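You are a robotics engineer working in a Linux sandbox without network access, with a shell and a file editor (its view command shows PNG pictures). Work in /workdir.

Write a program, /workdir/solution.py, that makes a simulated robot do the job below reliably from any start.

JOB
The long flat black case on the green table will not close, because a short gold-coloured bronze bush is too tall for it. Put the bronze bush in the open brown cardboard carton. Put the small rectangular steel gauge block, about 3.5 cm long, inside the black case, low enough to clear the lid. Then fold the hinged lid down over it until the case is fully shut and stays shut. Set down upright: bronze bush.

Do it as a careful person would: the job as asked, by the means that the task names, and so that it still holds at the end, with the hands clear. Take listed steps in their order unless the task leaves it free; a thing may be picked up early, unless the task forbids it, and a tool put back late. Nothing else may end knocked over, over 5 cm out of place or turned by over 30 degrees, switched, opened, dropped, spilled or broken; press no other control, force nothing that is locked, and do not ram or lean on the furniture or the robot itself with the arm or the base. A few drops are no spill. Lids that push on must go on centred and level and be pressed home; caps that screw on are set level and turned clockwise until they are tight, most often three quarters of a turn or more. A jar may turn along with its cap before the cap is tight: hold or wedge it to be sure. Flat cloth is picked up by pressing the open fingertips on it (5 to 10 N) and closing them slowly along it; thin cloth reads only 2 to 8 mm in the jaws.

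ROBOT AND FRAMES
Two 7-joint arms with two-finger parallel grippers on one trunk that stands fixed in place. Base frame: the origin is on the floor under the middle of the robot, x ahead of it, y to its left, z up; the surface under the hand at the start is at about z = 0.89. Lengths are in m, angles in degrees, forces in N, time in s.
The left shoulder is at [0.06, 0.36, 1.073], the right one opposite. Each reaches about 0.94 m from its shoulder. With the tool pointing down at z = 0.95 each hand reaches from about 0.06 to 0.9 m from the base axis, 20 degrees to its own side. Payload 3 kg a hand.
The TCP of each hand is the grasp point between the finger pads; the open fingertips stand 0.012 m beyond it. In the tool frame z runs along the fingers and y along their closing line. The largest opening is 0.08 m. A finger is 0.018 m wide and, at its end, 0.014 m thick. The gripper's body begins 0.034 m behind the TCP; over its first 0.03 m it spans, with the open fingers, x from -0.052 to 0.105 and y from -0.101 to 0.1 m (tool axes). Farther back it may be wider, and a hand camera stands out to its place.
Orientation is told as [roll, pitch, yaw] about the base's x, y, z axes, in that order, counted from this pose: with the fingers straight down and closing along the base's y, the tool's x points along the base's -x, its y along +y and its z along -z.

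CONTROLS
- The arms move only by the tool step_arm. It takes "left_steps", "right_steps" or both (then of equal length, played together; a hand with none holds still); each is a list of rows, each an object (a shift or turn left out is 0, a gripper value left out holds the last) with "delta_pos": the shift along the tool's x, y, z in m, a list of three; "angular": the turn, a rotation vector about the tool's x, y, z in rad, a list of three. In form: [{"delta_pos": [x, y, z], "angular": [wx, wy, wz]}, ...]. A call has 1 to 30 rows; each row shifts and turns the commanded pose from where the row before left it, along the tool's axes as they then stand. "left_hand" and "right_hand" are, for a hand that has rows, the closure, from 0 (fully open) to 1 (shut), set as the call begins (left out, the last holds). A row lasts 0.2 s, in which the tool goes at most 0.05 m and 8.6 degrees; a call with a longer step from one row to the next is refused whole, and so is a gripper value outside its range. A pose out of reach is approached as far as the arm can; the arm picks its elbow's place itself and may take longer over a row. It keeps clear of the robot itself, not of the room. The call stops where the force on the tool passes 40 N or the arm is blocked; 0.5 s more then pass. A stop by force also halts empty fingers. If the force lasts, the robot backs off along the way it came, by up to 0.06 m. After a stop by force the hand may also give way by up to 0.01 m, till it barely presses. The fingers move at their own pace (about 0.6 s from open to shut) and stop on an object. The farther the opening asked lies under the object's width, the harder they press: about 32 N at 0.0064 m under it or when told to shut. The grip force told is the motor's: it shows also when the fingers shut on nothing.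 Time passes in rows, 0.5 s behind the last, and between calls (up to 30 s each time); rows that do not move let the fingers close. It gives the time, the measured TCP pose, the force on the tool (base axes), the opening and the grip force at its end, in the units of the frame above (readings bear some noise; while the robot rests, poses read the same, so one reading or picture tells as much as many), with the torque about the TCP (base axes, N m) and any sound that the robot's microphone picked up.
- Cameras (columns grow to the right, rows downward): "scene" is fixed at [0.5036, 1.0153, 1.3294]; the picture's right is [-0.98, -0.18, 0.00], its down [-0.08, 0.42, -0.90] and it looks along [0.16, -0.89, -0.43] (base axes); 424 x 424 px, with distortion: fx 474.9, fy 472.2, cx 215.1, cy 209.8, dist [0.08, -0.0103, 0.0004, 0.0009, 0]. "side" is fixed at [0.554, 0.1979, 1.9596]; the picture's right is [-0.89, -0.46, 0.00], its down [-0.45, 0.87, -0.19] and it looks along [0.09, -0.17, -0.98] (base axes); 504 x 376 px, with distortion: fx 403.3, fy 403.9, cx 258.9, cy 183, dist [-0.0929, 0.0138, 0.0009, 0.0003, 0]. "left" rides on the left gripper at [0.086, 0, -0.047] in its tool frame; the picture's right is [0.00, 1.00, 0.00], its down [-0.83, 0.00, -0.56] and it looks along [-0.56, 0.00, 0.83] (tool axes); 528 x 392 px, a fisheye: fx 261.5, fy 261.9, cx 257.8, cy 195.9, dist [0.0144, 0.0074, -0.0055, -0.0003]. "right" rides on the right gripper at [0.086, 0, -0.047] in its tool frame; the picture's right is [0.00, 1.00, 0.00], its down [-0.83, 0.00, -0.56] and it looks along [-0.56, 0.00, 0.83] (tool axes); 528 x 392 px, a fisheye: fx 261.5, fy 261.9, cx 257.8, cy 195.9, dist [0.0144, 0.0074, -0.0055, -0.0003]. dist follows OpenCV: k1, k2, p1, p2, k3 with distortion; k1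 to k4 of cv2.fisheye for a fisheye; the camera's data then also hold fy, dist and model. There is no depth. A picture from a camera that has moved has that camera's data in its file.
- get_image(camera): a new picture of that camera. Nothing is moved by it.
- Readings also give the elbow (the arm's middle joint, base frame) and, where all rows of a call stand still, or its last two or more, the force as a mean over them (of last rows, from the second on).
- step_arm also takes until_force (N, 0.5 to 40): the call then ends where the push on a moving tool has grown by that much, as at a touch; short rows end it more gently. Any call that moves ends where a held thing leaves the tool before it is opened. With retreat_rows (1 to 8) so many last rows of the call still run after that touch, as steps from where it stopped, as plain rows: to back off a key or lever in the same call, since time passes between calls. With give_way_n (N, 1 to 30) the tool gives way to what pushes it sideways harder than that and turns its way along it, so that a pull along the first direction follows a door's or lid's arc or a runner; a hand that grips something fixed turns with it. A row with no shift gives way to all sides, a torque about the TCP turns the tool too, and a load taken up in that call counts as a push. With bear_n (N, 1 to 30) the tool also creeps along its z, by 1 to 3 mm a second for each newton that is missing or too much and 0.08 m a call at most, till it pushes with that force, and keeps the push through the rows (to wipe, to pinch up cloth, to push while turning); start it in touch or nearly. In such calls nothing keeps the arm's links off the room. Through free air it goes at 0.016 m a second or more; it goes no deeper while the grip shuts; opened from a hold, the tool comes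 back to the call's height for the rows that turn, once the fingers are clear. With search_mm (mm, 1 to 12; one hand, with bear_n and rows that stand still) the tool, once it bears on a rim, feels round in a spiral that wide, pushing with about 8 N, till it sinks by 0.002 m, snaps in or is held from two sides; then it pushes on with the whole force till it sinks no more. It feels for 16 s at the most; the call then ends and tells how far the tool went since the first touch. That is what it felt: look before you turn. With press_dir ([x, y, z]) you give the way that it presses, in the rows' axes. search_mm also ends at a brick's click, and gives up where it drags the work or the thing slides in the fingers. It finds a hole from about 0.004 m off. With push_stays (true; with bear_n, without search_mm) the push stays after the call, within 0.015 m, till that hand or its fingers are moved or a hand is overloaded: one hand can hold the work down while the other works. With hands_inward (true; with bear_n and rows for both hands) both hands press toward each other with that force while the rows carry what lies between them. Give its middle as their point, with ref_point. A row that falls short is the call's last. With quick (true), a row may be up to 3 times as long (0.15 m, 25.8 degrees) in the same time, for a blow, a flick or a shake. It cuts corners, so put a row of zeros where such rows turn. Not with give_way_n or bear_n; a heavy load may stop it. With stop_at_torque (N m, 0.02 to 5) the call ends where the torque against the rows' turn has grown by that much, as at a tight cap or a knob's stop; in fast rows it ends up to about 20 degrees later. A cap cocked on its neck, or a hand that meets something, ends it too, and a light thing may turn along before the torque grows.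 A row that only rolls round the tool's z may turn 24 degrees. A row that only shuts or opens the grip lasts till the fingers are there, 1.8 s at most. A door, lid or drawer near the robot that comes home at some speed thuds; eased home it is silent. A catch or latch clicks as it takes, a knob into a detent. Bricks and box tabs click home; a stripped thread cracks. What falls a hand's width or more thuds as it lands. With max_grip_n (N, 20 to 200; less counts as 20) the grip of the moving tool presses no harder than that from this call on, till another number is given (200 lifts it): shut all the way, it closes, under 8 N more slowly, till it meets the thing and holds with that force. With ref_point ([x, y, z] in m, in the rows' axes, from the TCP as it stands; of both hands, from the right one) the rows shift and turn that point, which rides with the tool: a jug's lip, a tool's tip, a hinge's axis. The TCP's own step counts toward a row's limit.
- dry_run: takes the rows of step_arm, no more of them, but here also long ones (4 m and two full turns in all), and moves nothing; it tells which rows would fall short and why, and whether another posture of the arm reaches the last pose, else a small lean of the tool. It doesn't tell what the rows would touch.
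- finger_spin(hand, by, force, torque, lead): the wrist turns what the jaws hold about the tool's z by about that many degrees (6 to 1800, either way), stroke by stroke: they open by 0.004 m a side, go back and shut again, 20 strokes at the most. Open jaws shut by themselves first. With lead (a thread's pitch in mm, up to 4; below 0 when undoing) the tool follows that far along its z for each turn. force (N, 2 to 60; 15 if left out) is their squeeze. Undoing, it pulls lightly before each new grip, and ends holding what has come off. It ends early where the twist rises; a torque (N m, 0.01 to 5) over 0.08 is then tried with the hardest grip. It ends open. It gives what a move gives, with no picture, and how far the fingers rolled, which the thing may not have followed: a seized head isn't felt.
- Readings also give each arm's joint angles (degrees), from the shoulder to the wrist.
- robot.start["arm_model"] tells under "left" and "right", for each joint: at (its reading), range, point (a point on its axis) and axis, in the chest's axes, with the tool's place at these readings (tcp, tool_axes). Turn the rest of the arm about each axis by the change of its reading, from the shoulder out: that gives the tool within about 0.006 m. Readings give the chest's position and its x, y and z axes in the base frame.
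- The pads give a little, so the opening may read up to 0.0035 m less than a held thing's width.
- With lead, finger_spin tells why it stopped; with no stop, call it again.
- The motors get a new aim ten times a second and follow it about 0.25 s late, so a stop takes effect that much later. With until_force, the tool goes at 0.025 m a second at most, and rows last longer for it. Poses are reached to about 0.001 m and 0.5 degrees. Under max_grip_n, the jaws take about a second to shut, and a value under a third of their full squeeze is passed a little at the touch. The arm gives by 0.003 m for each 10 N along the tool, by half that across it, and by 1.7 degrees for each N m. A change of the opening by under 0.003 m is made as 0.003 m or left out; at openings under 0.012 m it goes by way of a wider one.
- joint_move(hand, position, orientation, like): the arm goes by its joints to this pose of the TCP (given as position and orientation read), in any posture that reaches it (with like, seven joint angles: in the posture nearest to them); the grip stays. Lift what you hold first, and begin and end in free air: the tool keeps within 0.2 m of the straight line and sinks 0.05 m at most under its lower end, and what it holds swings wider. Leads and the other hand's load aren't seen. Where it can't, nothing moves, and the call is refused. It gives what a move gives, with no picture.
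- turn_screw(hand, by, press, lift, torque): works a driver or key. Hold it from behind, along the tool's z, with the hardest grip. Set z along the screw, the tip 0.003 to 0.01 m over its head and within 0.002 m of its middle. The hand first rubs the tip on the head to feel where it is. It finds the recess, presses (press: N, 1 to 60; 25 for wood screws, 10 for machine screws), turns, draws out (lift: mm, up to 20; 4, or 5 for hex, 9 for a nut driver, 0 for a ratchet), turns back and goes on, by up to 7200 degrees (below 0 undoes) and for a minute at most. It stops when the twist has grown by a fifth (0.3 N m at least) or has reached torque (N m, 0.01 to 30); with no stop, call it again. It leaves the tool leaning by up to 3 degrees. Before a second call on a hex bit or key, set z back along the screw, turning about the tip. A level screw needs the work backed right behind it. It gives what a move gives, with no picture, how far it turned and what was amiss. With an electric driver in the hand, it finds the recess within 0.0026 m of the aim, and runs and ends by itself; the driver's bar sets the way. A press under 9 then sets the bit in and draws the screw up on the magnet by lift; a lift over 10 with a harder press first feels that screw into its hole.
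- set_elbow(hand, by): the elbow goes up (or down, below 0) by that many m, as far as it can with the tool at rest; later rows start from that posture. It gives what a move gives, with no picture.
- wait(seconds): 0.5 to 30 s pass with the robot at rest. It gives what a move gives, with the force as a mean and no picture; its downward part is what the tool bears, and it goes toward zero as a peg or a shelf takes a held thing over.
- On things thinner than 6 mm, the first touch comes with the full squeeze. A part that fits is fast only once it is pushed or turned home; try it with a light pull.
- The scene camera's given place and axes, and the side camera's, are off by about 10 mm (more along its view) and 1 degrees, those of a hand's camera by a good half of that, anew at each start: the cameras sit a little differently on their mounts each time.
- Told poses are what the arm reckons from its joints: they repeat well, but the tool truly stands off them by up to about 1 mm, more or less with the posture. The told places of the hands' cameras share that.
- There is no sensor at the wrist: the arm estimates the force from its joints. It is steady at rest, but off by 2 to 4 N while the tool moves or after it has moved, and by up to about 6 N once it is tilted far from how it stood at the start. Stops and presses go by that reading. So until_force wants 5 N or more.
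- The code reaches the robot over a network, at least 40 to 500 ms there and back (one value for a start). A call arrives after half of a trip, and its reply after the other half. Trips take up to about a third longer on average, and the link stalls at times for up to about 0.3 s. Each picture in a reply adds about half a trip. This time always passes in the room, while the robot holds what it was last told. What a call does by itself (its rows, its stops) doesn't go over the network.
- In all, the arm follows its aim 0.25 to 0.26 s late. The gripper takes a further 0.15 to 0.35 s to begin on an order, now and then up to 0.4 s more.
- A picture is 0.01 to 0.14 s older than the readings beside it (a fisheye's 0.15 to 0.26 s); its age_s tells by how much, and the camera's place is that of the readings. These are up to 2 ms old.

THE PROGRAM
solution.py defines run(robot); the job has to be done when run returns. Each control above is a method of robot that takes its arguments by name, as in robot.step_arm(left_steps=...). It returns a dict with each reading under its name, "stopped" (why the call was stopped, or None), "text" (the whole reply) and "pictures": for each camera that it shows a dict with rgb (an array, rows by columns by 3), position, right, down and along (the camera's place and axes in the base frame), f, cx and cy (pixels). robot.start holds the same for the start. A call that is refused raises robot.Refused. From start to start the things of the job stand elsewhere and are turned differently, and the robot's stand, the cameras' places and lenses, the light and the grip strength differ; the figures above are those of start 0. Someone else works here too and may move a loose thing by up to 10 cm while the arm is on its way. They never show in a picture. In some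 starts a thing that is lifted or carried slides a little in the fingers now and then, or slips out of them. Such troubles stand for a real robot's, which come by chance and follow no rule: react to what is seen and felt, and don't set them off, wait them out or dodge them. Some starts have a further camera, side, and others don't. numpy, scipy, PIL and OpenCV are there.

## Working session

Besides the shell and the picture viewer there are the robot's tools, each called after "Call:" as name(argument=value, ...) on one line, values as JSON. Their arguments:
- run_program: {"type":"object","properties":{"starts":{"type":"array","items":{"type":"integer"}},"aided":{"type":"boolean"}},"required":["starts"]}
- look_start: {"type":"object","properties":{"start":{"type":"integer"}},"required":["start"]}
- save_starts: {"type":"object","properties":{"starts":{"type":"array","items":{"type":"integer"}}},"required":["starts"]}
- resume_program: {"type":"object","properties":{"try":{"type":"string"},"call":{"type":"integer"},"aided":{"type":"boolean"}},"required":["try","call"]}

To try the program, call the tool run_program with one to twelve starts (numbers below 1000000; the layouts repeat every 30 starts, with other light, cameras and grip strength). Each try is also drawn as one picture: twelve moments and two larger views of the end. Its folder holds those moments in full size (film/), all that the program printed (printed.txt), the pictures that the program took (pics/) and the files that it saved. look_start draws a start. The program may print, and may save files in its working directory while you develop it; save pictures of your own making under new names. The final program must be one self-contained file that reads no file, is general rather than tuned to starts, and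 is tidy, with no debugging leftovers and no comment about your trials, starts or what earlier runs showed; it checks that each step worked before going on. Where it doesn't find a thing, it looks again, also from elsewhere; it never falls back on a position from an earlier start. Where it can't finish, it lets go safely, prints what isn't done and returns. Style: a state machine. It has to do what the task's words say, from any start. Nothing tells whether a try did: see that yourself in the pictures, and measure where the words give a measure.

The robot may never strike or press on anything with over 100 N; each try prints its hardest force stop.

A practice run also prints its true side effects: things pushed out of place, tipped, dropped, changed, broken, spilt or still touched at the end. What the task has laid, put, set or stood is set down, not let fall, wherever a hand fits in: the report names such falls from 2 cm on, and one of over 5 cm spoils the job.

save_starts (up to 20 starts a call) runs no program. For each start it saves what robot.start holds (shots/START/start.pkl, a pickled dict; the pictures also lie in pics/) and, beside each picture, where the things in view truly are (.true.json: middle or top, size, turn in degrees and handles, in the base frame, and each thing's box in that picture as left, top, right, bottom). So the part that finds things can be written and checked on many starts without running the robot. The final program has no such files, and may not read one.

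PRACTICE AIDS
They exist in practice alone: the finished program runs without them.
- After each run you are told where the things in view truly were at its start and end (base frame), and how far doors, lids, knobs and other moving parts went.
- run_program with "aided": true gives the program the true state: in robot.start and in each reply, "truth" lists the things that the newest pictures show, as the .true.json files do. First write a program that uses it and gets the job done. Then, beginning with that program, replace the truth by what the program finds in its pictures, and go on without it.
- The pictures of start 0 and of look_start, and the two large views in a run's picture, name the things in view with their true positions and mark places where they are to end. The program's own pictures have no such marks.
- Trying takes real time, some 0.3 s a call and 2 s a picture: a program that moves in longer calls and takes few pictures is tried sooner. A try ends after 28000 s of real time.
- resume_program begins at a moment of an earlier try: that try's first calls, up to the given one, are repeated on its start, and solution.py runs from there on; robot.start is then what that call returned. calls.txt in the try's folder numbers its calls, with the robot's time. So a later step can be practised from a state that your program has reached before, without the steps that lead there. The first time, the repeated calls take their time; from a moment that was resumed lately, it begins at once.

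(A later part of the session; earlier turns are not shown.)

```bash
cd /workdir; cat src/p4_scene.py; cat devlog.py; cat ed.py; cat brief.sh b2.sh
```

```text
# ---------------------------------------------------------------- the scene

def mean_over(views, grid, material, in_front=(), z=TABLE_Z):
    """A material's share of each cell, as the mean over the views that show it, and their weight."""
    votes, weights = np.zeros(grid.shape, np.float32), np.zeros(grid.shape, np.float32)
    for view in views:
        seen, share = view.rectify(grid, material(view), z=z)
        seen &= ~grow(view.covered_by(grid, in_front, z) > 0, 1)
        weight = seen * sharpness(view.pose().p, grid.points(z))
        votes += weight * share
        weights += weight
    return votes / (weights + 1e-6), weights


def patches(mask):
    """For each cell of a mask, how many cells its connected patch has."""
    _, labels, sizes, _ = cv2.connectedComponentsWithStats(mask.astype(np.uint8))
    return mask * sizes[labels, cv2.CC_STAT_AREA]


def find_tray(views, in_front):
    """Finds the tray by its front rim: a long straight edge, dark before it and not green behind it."""
    def shade(view):
        return ramp(view.light, -0.3, -1.3)

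    grid = workspace(0.004)
    maps = [mean_over(views, grid, material, in_front, TABLE_Z + TRAY_SIZE[2])[0] for material in (shade, View.green)]
    strips = ((0, -0.012, 0.0, 1.0), (0, 0.0, 0.012, -1.0), (1, -0.16, -0.08, 0.3), (1, 0.0, 0.08, -0.6))
    along = np.linspace(-TRAY_SIZE[0] / 2, TRAY_SIZE[0] / 2, 100)
    samples = [np.array([(x, y, 0) for y in np.linspace(near, far, 7)[1::2] for x in along]) for _, near, far, _ in strips]

    def agreement(tray):
        cells = (grid.cell(tray.frame.to_base(points)).astype(np.float32)[None] for points in samples)
        return sum(weight * float(cv2.remap(maps[index], cell, None, cv2.INTER_LINEAR).mean())
                   for (index, _, _, weight), cell in zip(strips, cells))

    stencil, guesses = Grid.around((0, 0), 0.36, grid.step), []
    for yaw in range(-170, -9, 2):
        kernels = np.zeros((2, *stencil.shape), np.float32)
        for (index, _, _, weight), points in zip(strips, samples):
            columns, rows = np.round(stencil.cell(points @ level_axes(yaw).T)).astype(int).T
            np.add.at(kernels[index], (rows, columns), weight / len(points))
        _, score, _, cell = cv2.minMaxLoc(sum(cv2.filter2D(image, -1, kernel, borderType=cv2.BORDER_CONSTANT)
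                                              for image, kernel in zip(maps, kernels)))
        guesses.append((Tray(*grid.place(cell)[:2], yaw), score))
    guess = best_of(guesses, -np.inf)
    return best_of([climb(guess, agreement, dict(x=0.008, y=0.008, yaw=1.0), 4)], 0.5)


@dataclass(frozen=True, eq=False)
class Table:
    """A map of the table. All but `top` and `coverage` hold each cell's distance from something."""
    grid: Grid
    top: np.ndarray
    coverage: np.ndarray    # how well the pictures have shown each cell
    room: np.ndarray        # from anything but bare table
    small_things: np.ndarray
    bottles: np.ndarray

    @staticmethod
    def seen_in(views, containers, in_front):
        def flat(view):
            return np.maximum(ramp(view.greenness, 0.45, 0.75), view.paper())

        grid = workspace(0.004)
        green, coverage = mean_over(views, grid, View.green, in_front)
        sizes = patches(without_specks(green > 0.6, 2))
        widest = grid.place(np.argwhere((sizes == sizes.max()) & (sizes > 0))[:, ::-1])
        top = grid.fill([np.vstack([widest, *containers])]) > 0.5
        known = top & (coverage > 0)

        small_things = known & without_specks(mean_over(views, grid, flat, in_front)[0] < 0.35, 2)
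        label, weight = mean_over(views, grid, View.blue, z=TABLE_Z + BOTTLE_LABEL_HEIGHT)
        bottles = grow(without_specks((label > 0.6) & (weight > 0.02), 2), 3)
        taken = without_specks(green < 0.5, 3) | ~known
        return Table(grid, top, coverage, *map(grid.distance_to, (taken, small_things, bottles)))

    def with_part(self, part):
        distances = self.grid.distance_to(self.grid.fill(part.solids()) > 0)
        return replace(self, room=np.minimum(self.room, distances), small_things=np.minimum(self.small_things, distances))

    def gaps(self, distances, height, points):
        """How far points are from the things of one of the maps, which are so high."""
        aside, above = self.grid.read(distances, points, 1.0), points[..., 2] - TABLE_Z - height
        return np.where(aside > 0, np.hypot(aside, np.maximum(above, 0)), above)


@dataclass(frozen=True, eq=False)
class Floor:
    """A map of the carton's floor."""
    grid: Grid
    room: np.ndarray            # each cell's distance from the walls and from what lies in the carton
    long_things: np.ndarray     # the cells at things that are far longer than a part

    @staticmethod
    def seen_in(views, carton, in_front):
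        grid, z = Grid.around(carton.frame.p, 0.21, 0.003), carton.floor + 0.008
        inside = carton.depth_inside(grid.points()) > 0

        def foreign(view):
            seen, greenness, yellowness = view.rectify(grid, view.greenness, view.yellowness, z=z)
            floor = seen & inside & (view.covered_by(grid, in_front, z) == 0)
            if not floor.any():
                return 1 - view.brown()
            return np.maximum(ramp(np.abs(view.greenness - np.median(greenness[floor])), 0.4, 0.7),
                              ramp(np.abs(view.yellowness - np.median(yellowness[floor])), 0.2, 0.4))

        share, weight = mean_over(views, grid, foreign, in_front, z)
        taken = without_specks((share > 0.4) & inside, 1)
        long_things = patches(grow(taken, 4)) * grid.step ** 2 > 0.0035
        return Floor(grid, grid.distance_to(taken | (weight == 0) | ~inside), long_things)


@dataclass(frozen=True, eq=False)
class Scene:
    case: Case
    carton: Carton
    furniture: tuple = ()       # of boxes
    table: Table = None
    floor: Floor = None

    @staticmethod
    def seen_in(views, case, carton):
        containers = case.solids() + carton.solids()
        tray = find_tray(views, containers)
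        scene = Scene(case, carton, tuple(tray.boxes()) if tray else ())
        scene = replace(scene, table=Table.seen_in(views, containers, scene.in_front(None)),
                        floor=Floor.seen_in(views, carton, scene.in_front(carton)))
        block = best_of(scene.search(Block, views), 0.5)
        return replace(scene, table=scene.table.with_part(block)) if block else scene

    @cached_property
    def boxes(self):
        return [*self.case.walls(), self.case.slab(), self.case.tab(), *self.carton.walls(), *self.furniture]

    def with_lid(self, angle):
        return replace(self, case=replace(self.case, lid=angle))

    def with_carton_turned(self):
        """The scenes that a push at one end of the carton would give, where there is room for it."""
        table, others = self.table, (self.case.body(), self.case.slab(), *self.furniture)
        for end, side in itertools.product((-1, 1), repeat=2):
            x, y, _ = self.carton.frame.to_base((0, side * CARTON_PUSH / 2, 0))
            carton = Carton(x, y, self.carton.yaw + end * side * np.degrees(CARTON_PUSH / CARTON_LEVER / 2))
            points = np.vstack([np.linspace(*pair, 15) for pair in itertools.combinations(carton.solids()[0], 2)])
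            points = points[self.carton.body().distance(points) > 0.015]
            gaps = [box.distance(points) for box in others]
            gaps += [table.grid.read(distances, points) for distances in (table.small_things, table.bottles)]
            if np.min(gaps) > 0.005 and table.grid.read(table.top, points, False).all():
                yield replace(self, carton=carton)

    def container_of(self, part):
        return next((box for box in (self.case, self.carton) if box.holds(part)), None)

    def in_front(self, container):
        """What may hide a part that lies in this container, or on the table if it is None."""
        boxes = [self.case.slab(), self.case.tab(), *(self.furniture if container is None else ())]
        for box in (self.case, self.carton):
            boxes += box.walls() if box is container else [box.body()]
        return [box.corners() for box in boxes]

    def on_open_table(self, points, margin):
        """Which points of the table's plane lie on the table, so far from all that stands on it."""
        boxes = [self.case.body(), self.carton.body(), *self.furniture]
        free = np.min([box.distance(points) for box in boxes], axis=0) > margin
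        return free & self.table.grid.read(grow(self.table.top, 3), points, False)

    def gaps(self, points, working):
        """How far points of a hand are from the things. Its `working` ones may go down among small things."""
        table = self.table
        tall = np.min([box.distance(points) for box in self.boxes] + [table.gaps(table.bottles, BOTTLE_HEIGHT, points)],
                      axis=0)
        ground = TABLE_Z + SMALL_THING_HEIGHT * (self.carton.depth_inside(points) > 0)
        low = np.minimum(points[..., 2] - ground, table.gaps(table.small_things, SMALL_THING_HEIGHT, points))
        return np.where(working, tall, np.minimum(tall, low))

    def in_sight(self, eyes, point):
        """From which of the eyes nothing hides a point."""
        lines = np.linspace(point + 0.02 * unit(eyes - point), eyes, 30)
        return self.gaps(lines, True).min(axis=0) > 0.008

    def contradicted_by(self, view):
        """Whether a picture shows bare table, not just its dark mirror image, where the case or the carton should be."""
        table = without_specks((view.green() > 0.8) & (view.light > -0.6), 4)
        for box in (self.case, self.carton):
            grid = Grid.around(box.frame.p, 0.33, 0.003)
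            seen, green = view.rectify(grid, table)
            bare = seen & (green > 0.5) & (sharpness(view.pose().p, grid.points()) > 0.03)
            for field, step in box.fit_steps.items():
                for change in (-step, step):
                    bare &= view.covered_by(grid, box.changed(field, change).solids()) > 0.99
            if without_specks(bare, 1).sum() * grid.step ** 2 > 0.001:
                return True
        return False

    def search(self, kind, views, near=None):
        """Fits of a kind of part with their scores, the best first; `near` narrows the search."""
        fits = []
        for container in (self.case, self.carton, None):
            if near is not None:
                grid = Grid.around(near, 0.15, 0.002)
            else:
                grid = Grid.around(container.frame.p, 0.21, 0.002) if container else workspace(0.003)
            points = grid.points()
            allowed = container.depth_inside(points) > 0.002 if container else self.on_open_table(points, 0.002)
            allowed &= nearest_shoulder(points) < REACH + 0.02
            if kind is Block:       # a piece of a white pen looks like it
                allowed &= ~self.floor.grid.read(self.floor.long_things, points, False)
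            if allowed.any():
                sample, in_front = kind(0, 0, 0, container.floor if container else TABLE_Z), self.in_front(container)
                guesses = spot_parts(sample, views, grid, allowed, in_front, 4 if near is None else 2)
                fits += [fit_part(guess, views, in_front) for guess in guesses]
        return sorted(fits, key=lambda fit: -fit[1])

    def blind_spots(self, count):
        """The places within reach that the pictures of the table have shown least well."""
        table, points = self.table, self.table.grid.points()
        open_table = table.top & self.on_open_table(points, 0.01) & (nearest_shoulder(points) < REACH)
        need = cv2.GaussianBlur(open_table * ramp(table.coverage, 1.5, 0.0), (0, 0), 8) * open_table
        return [table.grid.place(cell) for cell in peaks(need, count, int(0.15 / table.grid.step), 0.02)]


# ---- dev
import pickle,time
_LOG=[];_out=open('log.txt','w');_T={};_t=[0]
def _p(*a): print(*a,file=_out,flush=True)
class _R:
    def __init__(s,r): s.r=r;s.start=r.start;s.Refused=r.Refused;s.note(r.start)
    def note(s,x):
        for t in x.get('truth') or []: _T[t['name']]=t
        return x
    def get_image(s,**k): return s.note(s.r.get_image(**k))
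    def step_arm(s,**k):
        x=s.r.step_arm(**k);h='left' if 'left_steps' in k else 'right';_t[0]=x['t']
        _p('      t%.1f'%x['t'],h[0],len(k[h+'_steps']),x[h+'_position'],x[h+'_orientation'],'F',x[h+'_ft_force'],'w',x[h+'_gripper_width'],'j7',x[h+'_joint angles'][6],'el%.2f'%x[h+'_elbow'][2],(x['stopped'] or '')[:70],x.get('heard',''))
        return x
_view=Arm.view
def _v(self,pic):
    _LOG.append(dict(side=self.side,pic=pic,p=self.pose.p,axes=self.pose.axes,opening=self.opening,load=self.load,truth=dict(_T),state=_S[0],step=_J[0].step if _J else 0))
    _p('    picture',len(_LOG)-1);return _view(self,pic)
Arm.view=_v;_S=['start'];_J=[]
def _d(q): return 'None' if q is None else type(q).__name__+str([round(float(v),4) for v in q.__dict__.values()])
_search=Scene.search
def _s(self,kind,views,near=None):
    f=_search(self,kind,views,near);_p('    search',[(_d(q),round(s,2)) for q,s in f[:3]]);return f
Scene.search=_s
def _wrap(name):
    f=getattr(Job,name)
    def g(self):
        _S[0]=name;_p(name.upper(),'step',self.step);t=time.process_time()
        if name=='grasp':
            G=self.grip;_p('    grip',self.arm.side,G.pose.p.round(4),'closing %.0f lean %.0f->%.0f open %.3f skew %.0f cost %.2f direct %s'%(azimuth(G.pose.axes[:,1]),np.degrees(np.arcsin(-G.pose.axes[2,0])),G.lean,G.opening,G.held.yaw-self.part.yaw,G.cost,self.direct))
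        try: r=f(self)
        except Exception as e: _p('    !!',repr(e));raise
        if name=='survey': _p('   ',_d(self.scene.case),_d(self.scene.carton))
        if name in('inspect','check_lid','survey','swing_lid'): _p('    truth',[(n[-6:],t.get('now',t['centre']),t.get('yaw'),t.get('tilt')) for n,t in _T.items() if n in('bronze bush','gauge block','gauge case lid','black gauge case','open parts carton')])
        _p('    cpu %.1f'%(time.process_time()-t));return r
    setattr(Job,name,g)
for _s_ in State: _wrap(_s_.value)
_fit=fit_part
def fit_part(g,v,i,any_posture=True):
    r=_fit(g,v,i,any_posture)
    if not any_posture: _p('    confirm',_d(r[0]),round(r[1],2))
    return r
def run(robot):
    J=Job(_R(robot));_J.append(J)
    try: J.run()
    finally:
        print('t',_t[0],'pictures',len(_LOG),'surveys',J.surveys)
        pickle.dump(dict(views=_LOG,mounts={a.side:a.camera.mount for a in J.arms},start={k:v for k,v in robot.start.items() if k!='pictures'}),open('data.pkl','wb'))
def sub(p,*pairs):
    s=open(p).read()
    for a,b in pairs:
        assert s.count(a)==1,(p,a,s.count(a))
        s=s.replace(a,b)
    open(p,'w').write(s)
#!/bin/bash
# brief.sh RUN [t]
f=runs/$1/log.txt
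if [ -n "$2" ]; then grep -v "picture\|cpu" $f; else grep -v "^      t\|picture\|cpu" $f; fi | sed -e "s/('e case'[^)]*),\?//; s/('carton'[^)]*),\?//; s/('se lid'[^)]*),\?//" | cut -c1-210
#!/bin/bash
# very condensed log: b2.sh RUN [bush|block]
./brief.sh $1 | sed "s/\(search \[([^)]*)\).*/\1/; s/'//g; s/    truth/ T/" | if [ "$2" = bush ]; then sed 's/( block, [^)]*),\?//'; elif [ "$2" = block ]; then sed 's/(e bush, [^)]*),\?//'; else cat; fi | tr '\n' ' ' | sed 's/ \+/ /g; s/ step [0-9]//g; s/\(INSPECT\|SURVEY\|GRASP\)/\n\1/g; s/search //g; s/Setback//g; s/Case\[[^]]*\] Carton\[[^]]*\]//g' | cut -c1-260; echo
```

```bash
cd /workdir; cat src/p2_view.py
```

```text
# ---------------------------------------------------------------- pictures

class Camera:
    """A hand's camera. `mount` is how it truly sits against its told place: turn, then shift."""

    def __init__(self):
        self.mount = np.zeros(6)


@dataclass(frozen=True, eq=False)
class Grid:
    """A level raster; its columns run along the base's x and its rows along the base's y."""
    corner: np.ndarray
    step: float
    shape: tuple

    @staticmethod
    def around(centre, radius, step):
        count = int(2 * radius / step) + 1
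        return Grid(np.asarray(centre)[:2] - radius, step, (count, count))

    def points(self, z=TABLE_Z):
        rows, columns = np.indices(self.shape)
        return self.place(np.stack([columns, rows], axis=-1), z)

    def place(self, cells, z=TABLE_Z):
        xy = self.corner + self.step * np.asarray(cells, float)
        return np.concatenate([xy, np.full(xy.shape[:-1] + (1,), z)], axis=-1)

    def cell(self, points):
        return (np.asarray(points)[..., :2] - self.corner) / self.step

    def read(self, image, points, outside=0.0):
        columns, rows = np.moveaxis(np.round(self.cell(points)).astype(int), -1, 0)
        inside = (rows >= 0) & (rows < self.shape[0]) & (columns >= 0) & (columns < self.shape[1])
        return np.where(inside, image[rows * inside, columns * inside], outside)

    def distance_to(self, mask):
        """For each cell, how far the nearest cell of a mask is, in m."""
        cells = cv2.distanceTransform((~mask).astype(np.uint8), cv2.DIST_L2, 5)
        return np.minimum(cells * self.step, 1.0)

    def fill(self, outlines):
        """The share of each cell that convex outlines cover."""
        cover = np.zeros(self.shape, np.uint8)
        for outline in outlines:
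            cells = np.clip(self.cell(outline), -4000, 4000)
            hull = cv2.convexHull(np.round(cells * 16).astype(np.int32))
            cv2.fillConvexPoly(cover, hull, 255, cv2.LINE_AA, 4)
        return cover.astype(np.float32) / 255


def ramp(values, low, high):
    """0 at `low`, 1 at `high`, straight between them."""
    return np.clip((values - low) / (high - low), 0, 1).astype(np.float32)


def disc(radius):
    return cv2.getStructuringElement(cv2.MORPH_ELLIPSE, (2 * int(radius) + 1,) * 2)


def grow(mask, cells):
    return cv2.dilate(mask.astype(np.uint8), disc(cells)) > 0


def without_specks(mask, cells):
    return cv2.morphologyEx(mask.astype(np.uint8), cv2.MORPH_OPEN, disc(cells)) > 0


class View:
    """One picture of a hand's camera, with its colours measured against the table's green."""

    def __init__(self, camera, picture, hand, opening, load=None):
        self.camera = camera
        self.lens = picture
        axes = np.column_stack([picture["right"], picture["down"], picture["along"]])
        self.told = Pose(np.array(picture["position"]), Rotation.from_matrix(axes).as_matrix())
        self.usable = self._usable_pixels(hand, opening, load)

        rgb = cv2.GaussianBlur(picture["rgb"].astype(np.float32), (0, 0), 0.6) + 6
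        red, green, blue = np.moveaxis(np.log(rgb), -1, 0)
        self.greenness = green - red
        self.yellowness = (red + green) / 2 - blue
        self.light = np.log(rgb.mean(axis=-1))
        table = self.usable & (self.greenness > 0.25) & (green > blue) & (self.light > np.log(70))
        if table.sum() > 2000:
            self.light = self.light - np.median(self.light[table])
            self.yellowness = self.yellowness - np.median(self.yellowness[table])
            self.greenness = self.greenness / np.median(self.greenness[table])
        else:
            self.light = self.light - np.log(140)
            self.greenness = self.greenness / 0.45

    def _usable_pixels(self, hand, opening, load):
        """Leaves out the lens's dark corners and the hand's own fingers, body and load."""
        shape = self.lens["rgb"].shape[:2]
        rows, columns = np.indices(shape)
        hidden = np.hypot(columns - self.lens["cx"], rows - self.lens["cy"]) > 0.425 * np.hypot(*shape)
        hidden = hidden.astype(np.uint8)
        gap = opening / 2
        parts = [((-0.02, y, -0.1), (0.024, y + 0.04, -0.03)) for y in np.arange(-0.1, 0.09, 0.04)]
        for sign in (-1, 1):
            parts.append(((-0.014, sign * (gap - 0.007), -0.016), (0.014, sign * (gap + 0.02), 0.018)))
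            parts.append(((-0.014, sign * (gap - 0.002), -0.036), (0.015, sign * (gap + 0.033), -0.004)))
        if load is not None:
            parts.append((load.min(axis=0) - 0.008, load.max(axis=0) + 0.008))
        for low, high in parts:
            pixels = self.project(Box.spanning(hand, low, high).corners())
            cv2.fillConvexPoly(hidden, cv2.convexHull(pixels.astype(np.int32)), 1)
        return hidden == 0

    def pose(self, mount=None):
        mount = self.camera.mount if mount is None else mount
        return Pose(self.told.to_base(mount[3:]), self.told.axes @ Rotation.from_rotvec(mount[:3]).as_matrix())

    def project(self, points):
        local = self.pose().to_local(points)
        off_axis = np.hypot(local[..., 0], local[..., 1]) + 1e-9
        angle = np.minimum(np.arctan2(off_axis, local[..., 2]), 1.6)
        bent = angle * np.polyval([*self.lens["dist"][3::-1], 1.0], angle ** 2)
        focal = np.array([self.lens["f"], self.lens["fy"]])
        return local[..., :2] * (bent / off_axis)[..., None] * focal + [self.lens["cx"], self.lens["cy"]]

    def cast(self, points, z=TABLE_Z):
        """Where the lines of sight through points meet a level plane."""
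        eye = self.pose().p
        rays = np.asarray(points) - eye
        return eye + rays * ((eye[2] - z) / np.maximum(-rays[..., 2:], 1e-3))

    def rectify(self, grid, *images, z=TABLE_Z):
        """Which cells of a level plane the picture shows, and the images as they fall on them."""
        return self.sample(grid.points(z), *images)

    def sample(self, points, *images):
        """Which of an array of points the picture shows, and the images' values there."""
        pixels = self.project(points).astype(np.float32)
        usable, *values = (cv2.remap(image.astype(np.float32), pixels, None, cv2.INTER_LINEAR)
                           for image in (self.usable, *images))
        return usable > 0.99, *values

    def covered_by(self, grid, solids, z=TABLE_Z):
        """The share of each cell that convex solids, given by their corners, hide."""
        return grid.fill([self.cast(corners, z) for corners in solids])

    # How much each pixel looks like a material, from 0 to 1.

    def green(self):
        return ramp(self.greenness, 0.35, 0.7) * ramp(self.light, -1.2, -0.9)

    def grey(self):
        return (ramp(self.greenness, 0.55, 0.3) * ramp(self.greenness, -0.65, -0.4)
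                * ramp(self.yellowness, 0.19, 0.09) * ramp(self.yellowness, -0.5, -0.35))

    def black(self):
        """Dark green counts half: it may be a shadow, or a glossy wall that mirrors the table."""
        dark = ramp(self.light, -0.65, -0.95) * (0.5 + 0.5 * ramp(self.greenness, 0.8, 0.45))
        return np.maximum(dark * ramp(self.greenness, -1.1, -0.7), self.grey() * ramp(self.light, 0.15, -0.15))

    def brown(self):
        return ramp(self.yellowness, 0.25, 0.45) * ramp(self.greenness, 0.15, -0.1)

    def paper(self):
        return self.grey() * ramp(self.light, -0.15, 0.1)

    def blue(self):
        return ramp(self.yellowness, -0.25, -0.4) * ramp(self.light, -0.9, -0.6)

    def gold(self):
        return ramp(self.yellowness, 0.25, 0.5) * ramp(self.greenness, 0.6, 0.35) * ramp(self.greenness, -1.9, -1.5)

    def gold_on_card(self):
        """Cardboard is golden too, but the bush is yellower, and orange plastic is redder."""
        hue, card = self.yellowness + self.greenness / 2, self.usable & (self.brown() > 0.9)
        return self.brown() * ramp(hue - (np.median(hue[card]) if card.any() else 0.0), 0.06, 0.2)


def match_spots(first, second, slack):
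    """Pairs of table points at which two views put the same spot, at most `slack` m apart."""
    grid = Grid.around((first.pose().p + second.pose().p) / 2, 0.36, 0.0015)
    half, reach = 11, int(slack / grid.step)
    textures, shared = [], np.ones(grid.shape, bool)
    for view in (first, second):
        seen, greenness, flat = view.rectify(grid, view.greenness, view.green() + ramp(view.light, -0.1, 0.1))
        eye = view.pose().p
        steep = np.linalg.norm(grid.points()[..., :2] - eye[:2], axis=-1) < 1.5 * (eye[2] - TABLE_Z)
        mostly_green = cv2.blur(greenness, (2 * half + 1, 2 * half + 1)) > 0.45
        shared &= steep & mostly_green & ~grow(~seen | (flat < 0.3) | (greenness < -0.25), half + 2)
        textures.append(cv2.GaussianBlur(greenness, (0, 0), 1.2))
    spots = cv2.goodFeaturesToTrack(textures[0], 60, 0.002, 10, mask=shared.astype(np.uint8), blockSize=7)
    pairs = []
    for column, row in np.zeros((0, 2), int) if spots is None else spots[:, 0].astype(int):
        span = half + reach
        if min(column, row) < span or max(column, row) >= grid.shape[0] - span:
            continue
        patch = textures[0][row - half:row + half + 1, column - half:column + half + 1]
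        field = textures[1][row - span:row + span + 1, column - span:column + span + 1]
        fit = cv2.matchTemplate(field, patch, cv2.TM_CCOEFF_NORMED)
        _, best, _, (x, y) = cv2.minMaxLoc(fit)
        if best > 0.7 and 0 < x < 2 * reach and 0 < y < 2 * reach:
            fine = [(a - c) / min(2 * (a - 2 * b + c), -1e-6) for a, b, c in (fit[y, x - 1:x + 2], fit[y - 1:y + 2, x])]
            pairs.append(grid.place([(column, row), (column + x - reach + fine[0], row + y - reach + fine[1])]))
    return np.array(pairs).reshape(-1, 2, 3)


def calibrate(views):
    """Sets the cameras' mounts so that the views agree on where the table's spots are.

    Returns how far off a place seen by each camera may still be, in m.
    """
    cameras = list(dict.fromkeys(view.camera for view in views))
    usual = np.tile([0.01, 0.01, 0.01, 0.005, 0.005, 0.005], len(cameras))
    noise = 0.0008

    def landing(view, rays, mounts):
        eye = view.pose(mounts.reshape(-1, 6)[cameras.index(view.camera)])
        rays = rays @ eye.axes.T
        return eye.p[:2] + rays[:, :2] * (TABLE_Z - eye.p[2]) / rays[:, 2:]

    def misfit(mounts, matches, tolerance):
        terms = [mounts / usual]
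        for first, first_rays, second, second_rays in matches:
            gaps = landing(first, first_rays, mounts) - landing(second, second_rays, mounts)
            size = np.sum(gaps ** 2, axis=1, keepdims=True) / tolerance ** 2 + 1e-12
            terms.append((gaps * np.sqrt(np.log1p(size) / size) / noise).ravel())
        return np.concatenate(terms)

    mounts = np.concatenate([camera.mount for camera in cameras])
    for slack, tolerances in ((0.03, (0.01, 0.003)), (0.006, (0.001,))):
        matches = []
        for first, second in itertools.combinations(views, 2):
            pairs = match_spots(first, second, slack)
            matches.append((first, first.pose().to_local(pairs[:, 0]), second, second.pose().to_local(pairs[:, 1])))
        for tolerance in tolerances:
            result = least_squares(misfit, mounts, x_scale=usual, args=(matches, tolerance))
            mounts = result.x
        for camera, mount in zip(cameras, mounts.reshape(-1, 6)):
            camera.mount = mount
    spread = np.sqrt(np.diag(np.linalg.inv(result.jac.T @ result.jac))).reshape(-1, 6)
    return {camera: float(np.linalg.norm(row[3:])) for camera, row in zip(cameras, spread)}
```

```bash
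cd /workdir; cat src/p3_things.py
```

```text
# ---------------------------------------------------------------- the things

@dataclass(frozen=True)
class Thing:
    x: float
    y: float
    yaw: float

    @property
    def frame(self):
        """On the table under the thing's middle, with x along its length."""
        return Pose(np.array([self.x, self.y, TABLE_Z]), level_axes(self.yaw))

    def changed(self, field, change):
        return replace(self, **{field: getattr(self, field) + change})

    def gap_to(self, other):
        return float(np.hypot(self.x - other.x, self.y - other.y))


@dataclass(frozen=True)
class Container(Thing):
    def body(self):
        length, width, height = self.size
        return Box.spanning(self.frame, (-length / 2, -width / 2, 0), (length / 2, width / 2, height))

    def solids(self):
        return [self.body().corners()]

    def walls(self):
        x, y, height = self.size[0] / 2, self.size[1] / 2, self.size[2]
        return [Box.spanning(self.frame, (*low, 0), (*high, height)) for low, high in (
            ((-x, -y), (x, self.wall - y)), ((-x, y - self.wall), (x, y)),
            ((-x, -y), (self.wall - x, y)), ((x - self.wall, -y), (x, y)))]

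    def depth_inside(self, points):
        """How far points lie inside the walls, seen from above."""
        local = np.abs(self.frame.to_local(points))[..., :2]
        return np.min(np.array(self.size[:2]) / 2 - self.wall - local, axis=-1)

    def holds(self, thing):
        return bool(self.depth_inside(thing.frame.p) > 0)


@dataclass(frozen=True)
class Carton(Container):
    size, wall, floor = CARTON_SIZE, CARTON_WALL, TABLE_Z + CARTON_FLOOR
    material, fit_steps = staticmethod(View.brown), dict(x=0.008, y=0.008, yaw=3.0)


@dataclass(frozen=True)
class Case(Container):
    """Its frame's y points from the hinge to the front; `lid` is the lid's angle, 0 when shut."""
    lid: float = LID_OPEN
    size, wall, floor = CASE_SIZE, CASE_WALL, TABLE_Z + CASE_FLOOR
    material, fit_steps = staticmethod(View.black), dict(x=0.008, y=0.008, yaw=3.0, lid=6.0)

    @property
    def lid_frame(self):
        """At the middle of the hinge, with y toward the lid's free edge and z out of its top."""
        tilt = Rotation.from_euler("x", self.lid, degrees=True).as_matrix()
        return Pose(self.frame.to_base((0, -self.size[1] / 2, self.size[2])), self.frame.axes @ tilt)

    def slab(self):
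        length, width, _ = self.size
        return Box.spanning(self.lid_frame, (-length / 2, 0, 0), (length / 2, width, LID_THICKNESS))

    def tab(self):
        length, width, _ = self.size
        return Box.spanning(self.lid_frame, (length / 2, 0.3 * width, 0.002), (length / 2 + 0.016, 0.7 * width, 0.01))

    def solids(self):
        return [self.body().corners(), self.slab().corners()]


@dataclass(frozen=True)
class Tray(Thing):
    """The big tool tray. Its frame is under the middle of its overhanging front, with y into it."""

    def boxes(self):
        """Its top and its foot; the foot is taken longer, for the papers that stick out of the tray."""
        x, depth, height = TRAY_SIZE[0] / 2, *TRAY_SIZE[1:]
        return [Box.spanning(self.frame, (-x - 0.005, 0, TRAY_UNDERSIDE), (x + 0.005, depth, height)),
                Box.spanning(self.frame, (-x - 0.035, TRAY_OVERHANG, 0), (x + 0.035, depth, height))]


@dataclass(frozen=True)
class Block(Thing):
    """The gauge block, lying on one of its long faces."""
    floor: float = TABLE_Z
    height: float = BLOCK_SIDES[1]
    name, material, upright = "gauge block", staticmethod(View.grey), True
    bulk, gaps = 0.01, 0.002    # radii: of a disc that is too wide for it, and of gaps in its colour

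    @property
    def width(self):
        return sum(BLOCK_SIDES) - self.height

    def solids(self):
        x, y, z = BLOCK_LENGTH / 2, self.width / 2, self.floor - TABLE_Z
        return [Box.spanning(self.frame, (-x, -y, z), (x, y, z + self.height)).corners()]

    def face(self):
        """The part that has the thing's own colour: the sides only mirror the table."""
        return [self.solids()[0][1::2]]

    def postures(self):
        return [replace(self, yaw=yaw, height=height) for height in BLOCK_SIDES[::-1] for yaw in range(0, 180, 20)]


@dataclass(frozen=True)
class Bush(Thing):
    """The bronze bush. When it lies on its side, `yaw` is the azimuth of its axis.

    `top` is 1 if its top end is where the axis points, -1 if it is the other end, and 0 if that is not known.
    """
    floor: float = TABLE_Z
    standing: bool = True
    top: int = 0
    name, bulk, gaps = "bronze bush", 0.017, 0.009

    def material(self, view):
        return view.gold_on_card() if self.floor == Carton.floor else view.gold()

    @property
    def height(self):
        return BUSH_HEIGHT if self.standing else BUSH_DIAMETER

    @property
    def axis(self):
        return UP if self.standing else heading(self.yaw)

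    @property
    def upright(self):
        return self.standing and self.top > 0

    @property
    def middle(self):
        return np.array([self.x, self.y, self.floor + self.height / 2])

    def end(self, sign):
        """At the middle of the end face toward which the axis points (1) or of the other one (-1), with z out of it."""
        across = heading(self.yaw + 90)
        normal = sign * self.axis
        return Pose(self.middle + BUSH_HEIGHT / 2 * normal, np.column_stack([across, np.cross(normal, across), normal]))

    def solids(self):
        ring = [BUSH_DIAMETER / 2 * heading(angle) + end * BUSH_HEIGHT / 2 * UP
                for end in (-1, 1) for angle in range(0, 360, 20)]
        local = np.array(ring) if self.standing else np.array(ring)[:, ::-1]
        return [self.frame.to_base(local + (self.floor - TABLE_Z + self.height / 2) * UP)]

    def face(self):
        return self.solids()

    def postures(self):
        return [replace(self, standing=True)] + [replace(self, yaw=yaw, standing=False) for yaw in range(0, 180, 30)]


# ---------------------------------------------------------------- finding them

def climb(thing, score, steps, rounds):
    """Changes the fields named in `steps` for as long as the score grows, in ever finer steps."""
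    best = score(thing)
    for scale in 0.5 ** np.arange(rounds):
        for _ in range(12):
            before = best
            for field, step in steps.items():
                for change in (step * scale, -step * scale):
                    trial = thing.changed(field, change)
                    value = score(trial)
                    if value > best:
                        thing, best = trial, value
                        break
            if best == before:
                break
    return thing, best


def workspace(step):
    return Grid.around((0.5, 0.0), 0.9, step)


def rectangles(views, material, size, count=3):
    """The likeliest places (x, y, yaw) of a box of this size and material."""
    grid = workspace(0.006)
    least = np.full(grid.shape, 2.0, np.float32)
    for view in views:
        seen, share = view.rectify(grid, material(view), z=TABLE_Z + size[2] / 2)
        least = np.where(seen, np.minimum(least, share), least)
    votes = np.where(least > 1, 0, 2 * least - 1).astype(np.float32)
    around = Grid.around((0, 0), 0.27, grid.step).points(0)
    best, best_yaw = np.full(grid.shape, -1.0), np.zeros(grid.shape)
    for yaw in range(0, 180, 6):
        beyond = np.max(np.abs(around @ level_axes(yaw))[..., :2] - np.array(size[:2]) / 2, axis=-1)
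        inner, outer = beyond < 0, (beyond > 0.006) & (beyond < 0.036)
        score = cv2.filter2D(votes, -1, (inner / inner.sum() - outer / outer.sum()).astype(np.float32))
        best_yaw[score > best] = yaw
        best = np.maximum(best, score)
    return [(*grid.place(cell)[:2], best_yaw[cell[1], cell[0]]) for cell in peaks(best, count, 15, 0.5)]


def peaks(image, count, spacing, least):
    """The (column, row) of an image's highest peaks."""
    image, found = image.astype(np.float32), []
    while len(found) < count:
        _, height, _, cell = cv2.minMaxLoc(image)
        if height < least:
            break
        found.append(cell)
        cv2.circle(image, cell, spacing, -1.0, -1)
    return found


def fit_container(guess, views, in_front=()):
    """Fits a container's outline to the pictures.

    Returns it with a score: how much more of the material lies inside the outline than around it.
    """
    corners = np.vstack(guess.solids())
    z = corners[:, 2].max()
    maps = []
    for view in views:
        if view.pose().p[2] > z + 0.04:
            outline = view.cast(corners, z)[:, :2]
            radius = np.ptp(outline, axis=0).max() / 2 + 0.05
            grid = Grid.around((outline.min(axis=0) + outline.max(axis=0)) / 2, radius, radius / 130)
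            seen, share = view.rectify(grid, guess.material(view), z=z)
            weight = seen * (1 - view.covered_by(grid, in_front, z))
            maps.append((view, grid, weight, weight * (2 * share - 1)))

    def agreement(thing):
        solids = thing.solids()
        return sum(float(np.vdot(view.covered_by(grid, solids, z), votes)) for view, grid, _, votes in maps)

    thing, _ = climb(guess, agreement, guess.fit_steps, 5)
    sums = np.zeros((2, 2))
    for view, grid, weight, votes in maps:
        inner = view.covered_by(grid, thing.solids(), z) > 0.5
        for row, region in zip(sums, (inner, grow(inner, 8) & ~grow(inner, 2))):
            row += votes[region].sum(), weight[region].sum()
    means = sums[:, 0] / (sums[:, 1] + 300)
    return thing, float(means[0] - means[1]) / 2


def best_of(fits, least):
    thing, score = max(fits, key=lambda fit: fit[1], default=(None, 0.0))
    return thing if score > least else None


def find_case(views, earlier=None):
    """An earlier sighting tells the hinge's side, which the outline of a shut case does not.

    The outline tells the lid's angle only roughly, so the expected angle is kept if it agrees with that.
    """
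    guesses = [Case(x, y, yaw + turn) for x, y, yaw in rectangles(views, View.black, CASE_SIZE, 2) for turn in (0, 180)]
    if earlier:
        guesses = [replace(guess, lid=lid) for guess in [earlier, *guesses] for lid in (LID_OPEN, 70.0, 5.0)
                   if abs(wrap(guess.yaw - earlier.yaw)) < 90]
    case, expected = best_of([fit_container(guess, views) for guess in guesses], 0.4), earlier.lid if earlier else LID_OPEN
    return replace(case, lid=expected) if case and abs(case.lid - expected) < 11 else case


def find_carton(views, in_front=()):
    guesses = [Carton(*place) for place in rectangles(views, View.brown, CARTON_SIZE, 2)]
    return best_of([fit_container(guess, views, in_front) for guess in guesses], 0.6)


def sharpness(eye, points):
    """How well a camera shows level things at these points, from 0 to 1."""
    sight = eye - points
    return np.clip(0.25 * sight[..., 2] / np.sum(sight ** 2, axis=-1), 0, 1) ** 2


def standing_out(view, grid, z, part):
    """Which cells the view shows, and how much each belongs to a small patch of the part's material."""
    seen, *images = view.rectify(grid, part.material(view), view.greenness / 0.7, view.light / 0.7,
                                 view.yellowness / 0.5, z=z)
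    nearest_seen = tuple(distance_transform_edt(~seen, return_distances=False, return_indices=True))
    share, *channels = (image[nearest_seen] for image in images)    # a wide thing may go on beyond the picture
    brush = disc(part.bulk / grid.step)
    contrast = np.zeros(grid.shape, np.float32)
    for channel in channels:
        ground = [cv2.morphologyEx(cv2.morphologyEx(channel, first, brush), second, brush)
                  for first, second in itertools.permutations((cv2.MORPH_OPEN, cv2.MORPH_CLOSE))]
        contrast += (channel - sum(ground) / 2) ** 2
    narrow = share - cv2.morphologyEx(share, cv2.MORPH_OPEN, brush)
    share = seen * np.maximum(narrow, share * ramp(np.sqrt(contrast), 0.3, 0.8))
    return seen, cv2.morphologyEx(share, cv2.MORPH_CLOSE, disc(part.gaps / grid.step))


def fit_part(guess, views, in_front, any_posture=True):
    """Fits a small part to the pictures. Returns it with a score from 0 to 1, or -1 if they don't show its place."""
    z = guess.floor + guess.height
    grid = Grid.around(guess.frame.p, 0.065, 0.001)
    maps = []
    for view in views:
        open_sight = view.rectify(grid, z=z)[0] * (1 - view.covered_by(grid, in_front, z))
        inner = view.covered_by(grid, guess.face(), z)
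        if np.vdot(inner, open_sight) > 0.7 * inner.sum():
            share = standing_out(view, grid, z, guess)[1] * open_sight
            maps.append((view, float(sharpness(view.pose().p, guess.frame.p)), open_sight, share))
    total = sum(weight for _, weight, _, _ in maps)
    if total < 0.05:
        return guess, -1.0

    def overlap(part):
        """The overlap of the part's face and the cells that stand out, over their union nearby."""
        face, solids, value = part.face(), part.solids(), 0.0
        for view, weight, open_sight, share in maps:
            inner = view.covered_by(grid, face, z) * open_sight
            whole = view.covered_by(grid, solids, z)
            around = np.minimum(4 * cv2.blur(whole, (17, 17)), 1) * (1 - whole)
            value += weight * np.vdot(inner, share) / (inner.sum() + np.vdot(around, share) + 1)
        return float(value / total)

    def spill(part, direction):
        """How much the patch goes on beyond the part in a direction, as it does on a longer thing."""
        shift = 0.011 * heading(part.yaw + direction)
        beyond, value = replace(part, x=part.x + shift[0], y=part.y + shift[1]), 0.0
        for view, weight, open_sight, share in maps:
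            strip = view.covered_by(grid, beyond.face(), z) * ~grow(view.covered_by(grid, part.solids(), z) > 0, 2)
            value += weight * np.vdot(strip, share) / (np.vdot(strip, open_sight) + 10)
        return float(value / total)

    starts = sorted(guess.postures(), key=overlap)[-3:] if any_posture else [guess]
    part, score = max((climb(start, overlap, dict(x=0.003, y=0.003, yaw=10.0), 4) for start in starts),
                      key=lambda fit: fit[1])
    return part, score * (1 - max(spill(part, direction) for direction in range(0, 360, 45)) ** 2)


def slopes_of(image, blur):
    """The gradient of an image, as complex numbers."""
    along_y, along_x = np.gradient(cv2.GaussianBlur(image, (0, 0), blur))
    return along_x + 1j * along_y


def posture_of(bush, views):
    """The bush with the posture that its glints show: rings when it stands, lines along its axis when it lies."""
    grid = Grid.around(bush.frame.p, 0.014, 0.0005)
    inside = np.linalg.norm(grid.points() - bush.frame.p, axis=-1) < 0.0105
    slopes = []
    for view in views:
        seen, light = view.rectify(grid, view.light, z=bush.floor + 0.021)
        slopes.append(slopes_of(light, 1.0)[inside & seen])
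    slopes = np.concatenate(slopes)
    grain = np.sum(slopes ** 2 / (np.abs(slopes) + 1e-6)) / (np.sum(np.abs(slopes)) + 1e-6)
    return replace(bush, standing=bool(abs(grain) < 0.55), yaw=float(np.angle(grain, deg=True) / 2 + 90))


def chamfer_glint(view, end):
    """How much the edge of the bush's bore outshines its surroundings, or None if the picture doesn't show it.

    Only at the bush's top end is that edge chamfered, so that it catches the light.
    """
    grid = Grid.around((0, 0), 0.018, 0.0002)
    plane = grid.points(0)
    seen, *images = view.sample(end.to_base(plane), view.light, view.greenness / 2)
    slopes = [slopes_of(image, 1.5) for image in images]
    edges = seen * sum(slope ** 2 / (np.abs(slope) ** 2 + 0.001) ** 0.75 for slope in slopes)
    places = plane[..., 0] + 1j * plane[..., 1]
    circles = sum(np.exp(2j * np.angle(places) - ((np.abs(places) - diameter / 2) / 0.0004) ** 2)
                  for diameter in (BUSH_BORE, BUSH_DIAMETER))
    fit = sum(cv2.filter2D(np.float32(part(edges)), -1, np.float32(part(circles))) for part in (np.real, np.imag))
    centre = grid.place(cv2.minMaxLoc(fit, np.uint8(np.abs(places) < 0.0035))[3], 0)

    radii = BUSH_BORE / 2 + np.array([-0.001, 0.0003, 0.0006, 0.0009, 0.002])
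    rings = centre + np.multiply.outer(radii, [heading(angle) for angle in range(0, 360, 5)])
    seen, light = view.sample(end.to_base(rings), view.light)
    bore, *edge, face = (light + np.roll(light, 1, axis=1) + np.roll(light, -1, axis=1)) / 3
    return float(np.sort(np.max(edge, axis=0) - np.maximum(bore, face))[-10:].mean()) if seen.all() else None


def spot_parts(part, views, grid, allowed, in_front, count):
    """Places among the allowed cells where such a part may lie, the likeliest first."""
    z = part.floor + part.height
    votes, weights = np.zeros(grid.shape, np.float32), np.full(grid.shape, 0.05, np.float32)
    for view in views:
        seen, share = standing_out(view, grid, z, part)
        weight = seen * (1 - view.covered_by(grid, in_front, z)) * sharpness(view.pose().p, grid.points(z))
        votes += weight * share
        weights += weight
    mean = votes / weights
    blobs = cv2.GaussianBlur(mean, (0, 0), 0.005 / grid.step) - cv2.GaussianBlur(mean, (0, 0), 0.016 / grid.step)
    places = [grid.place(cell) for cell in peaks(blobs * allowed, count, int(0.025 / grid.step), 0.05)]
    return [replace(part, x=x, y=y) for x, y, _ in places]
```

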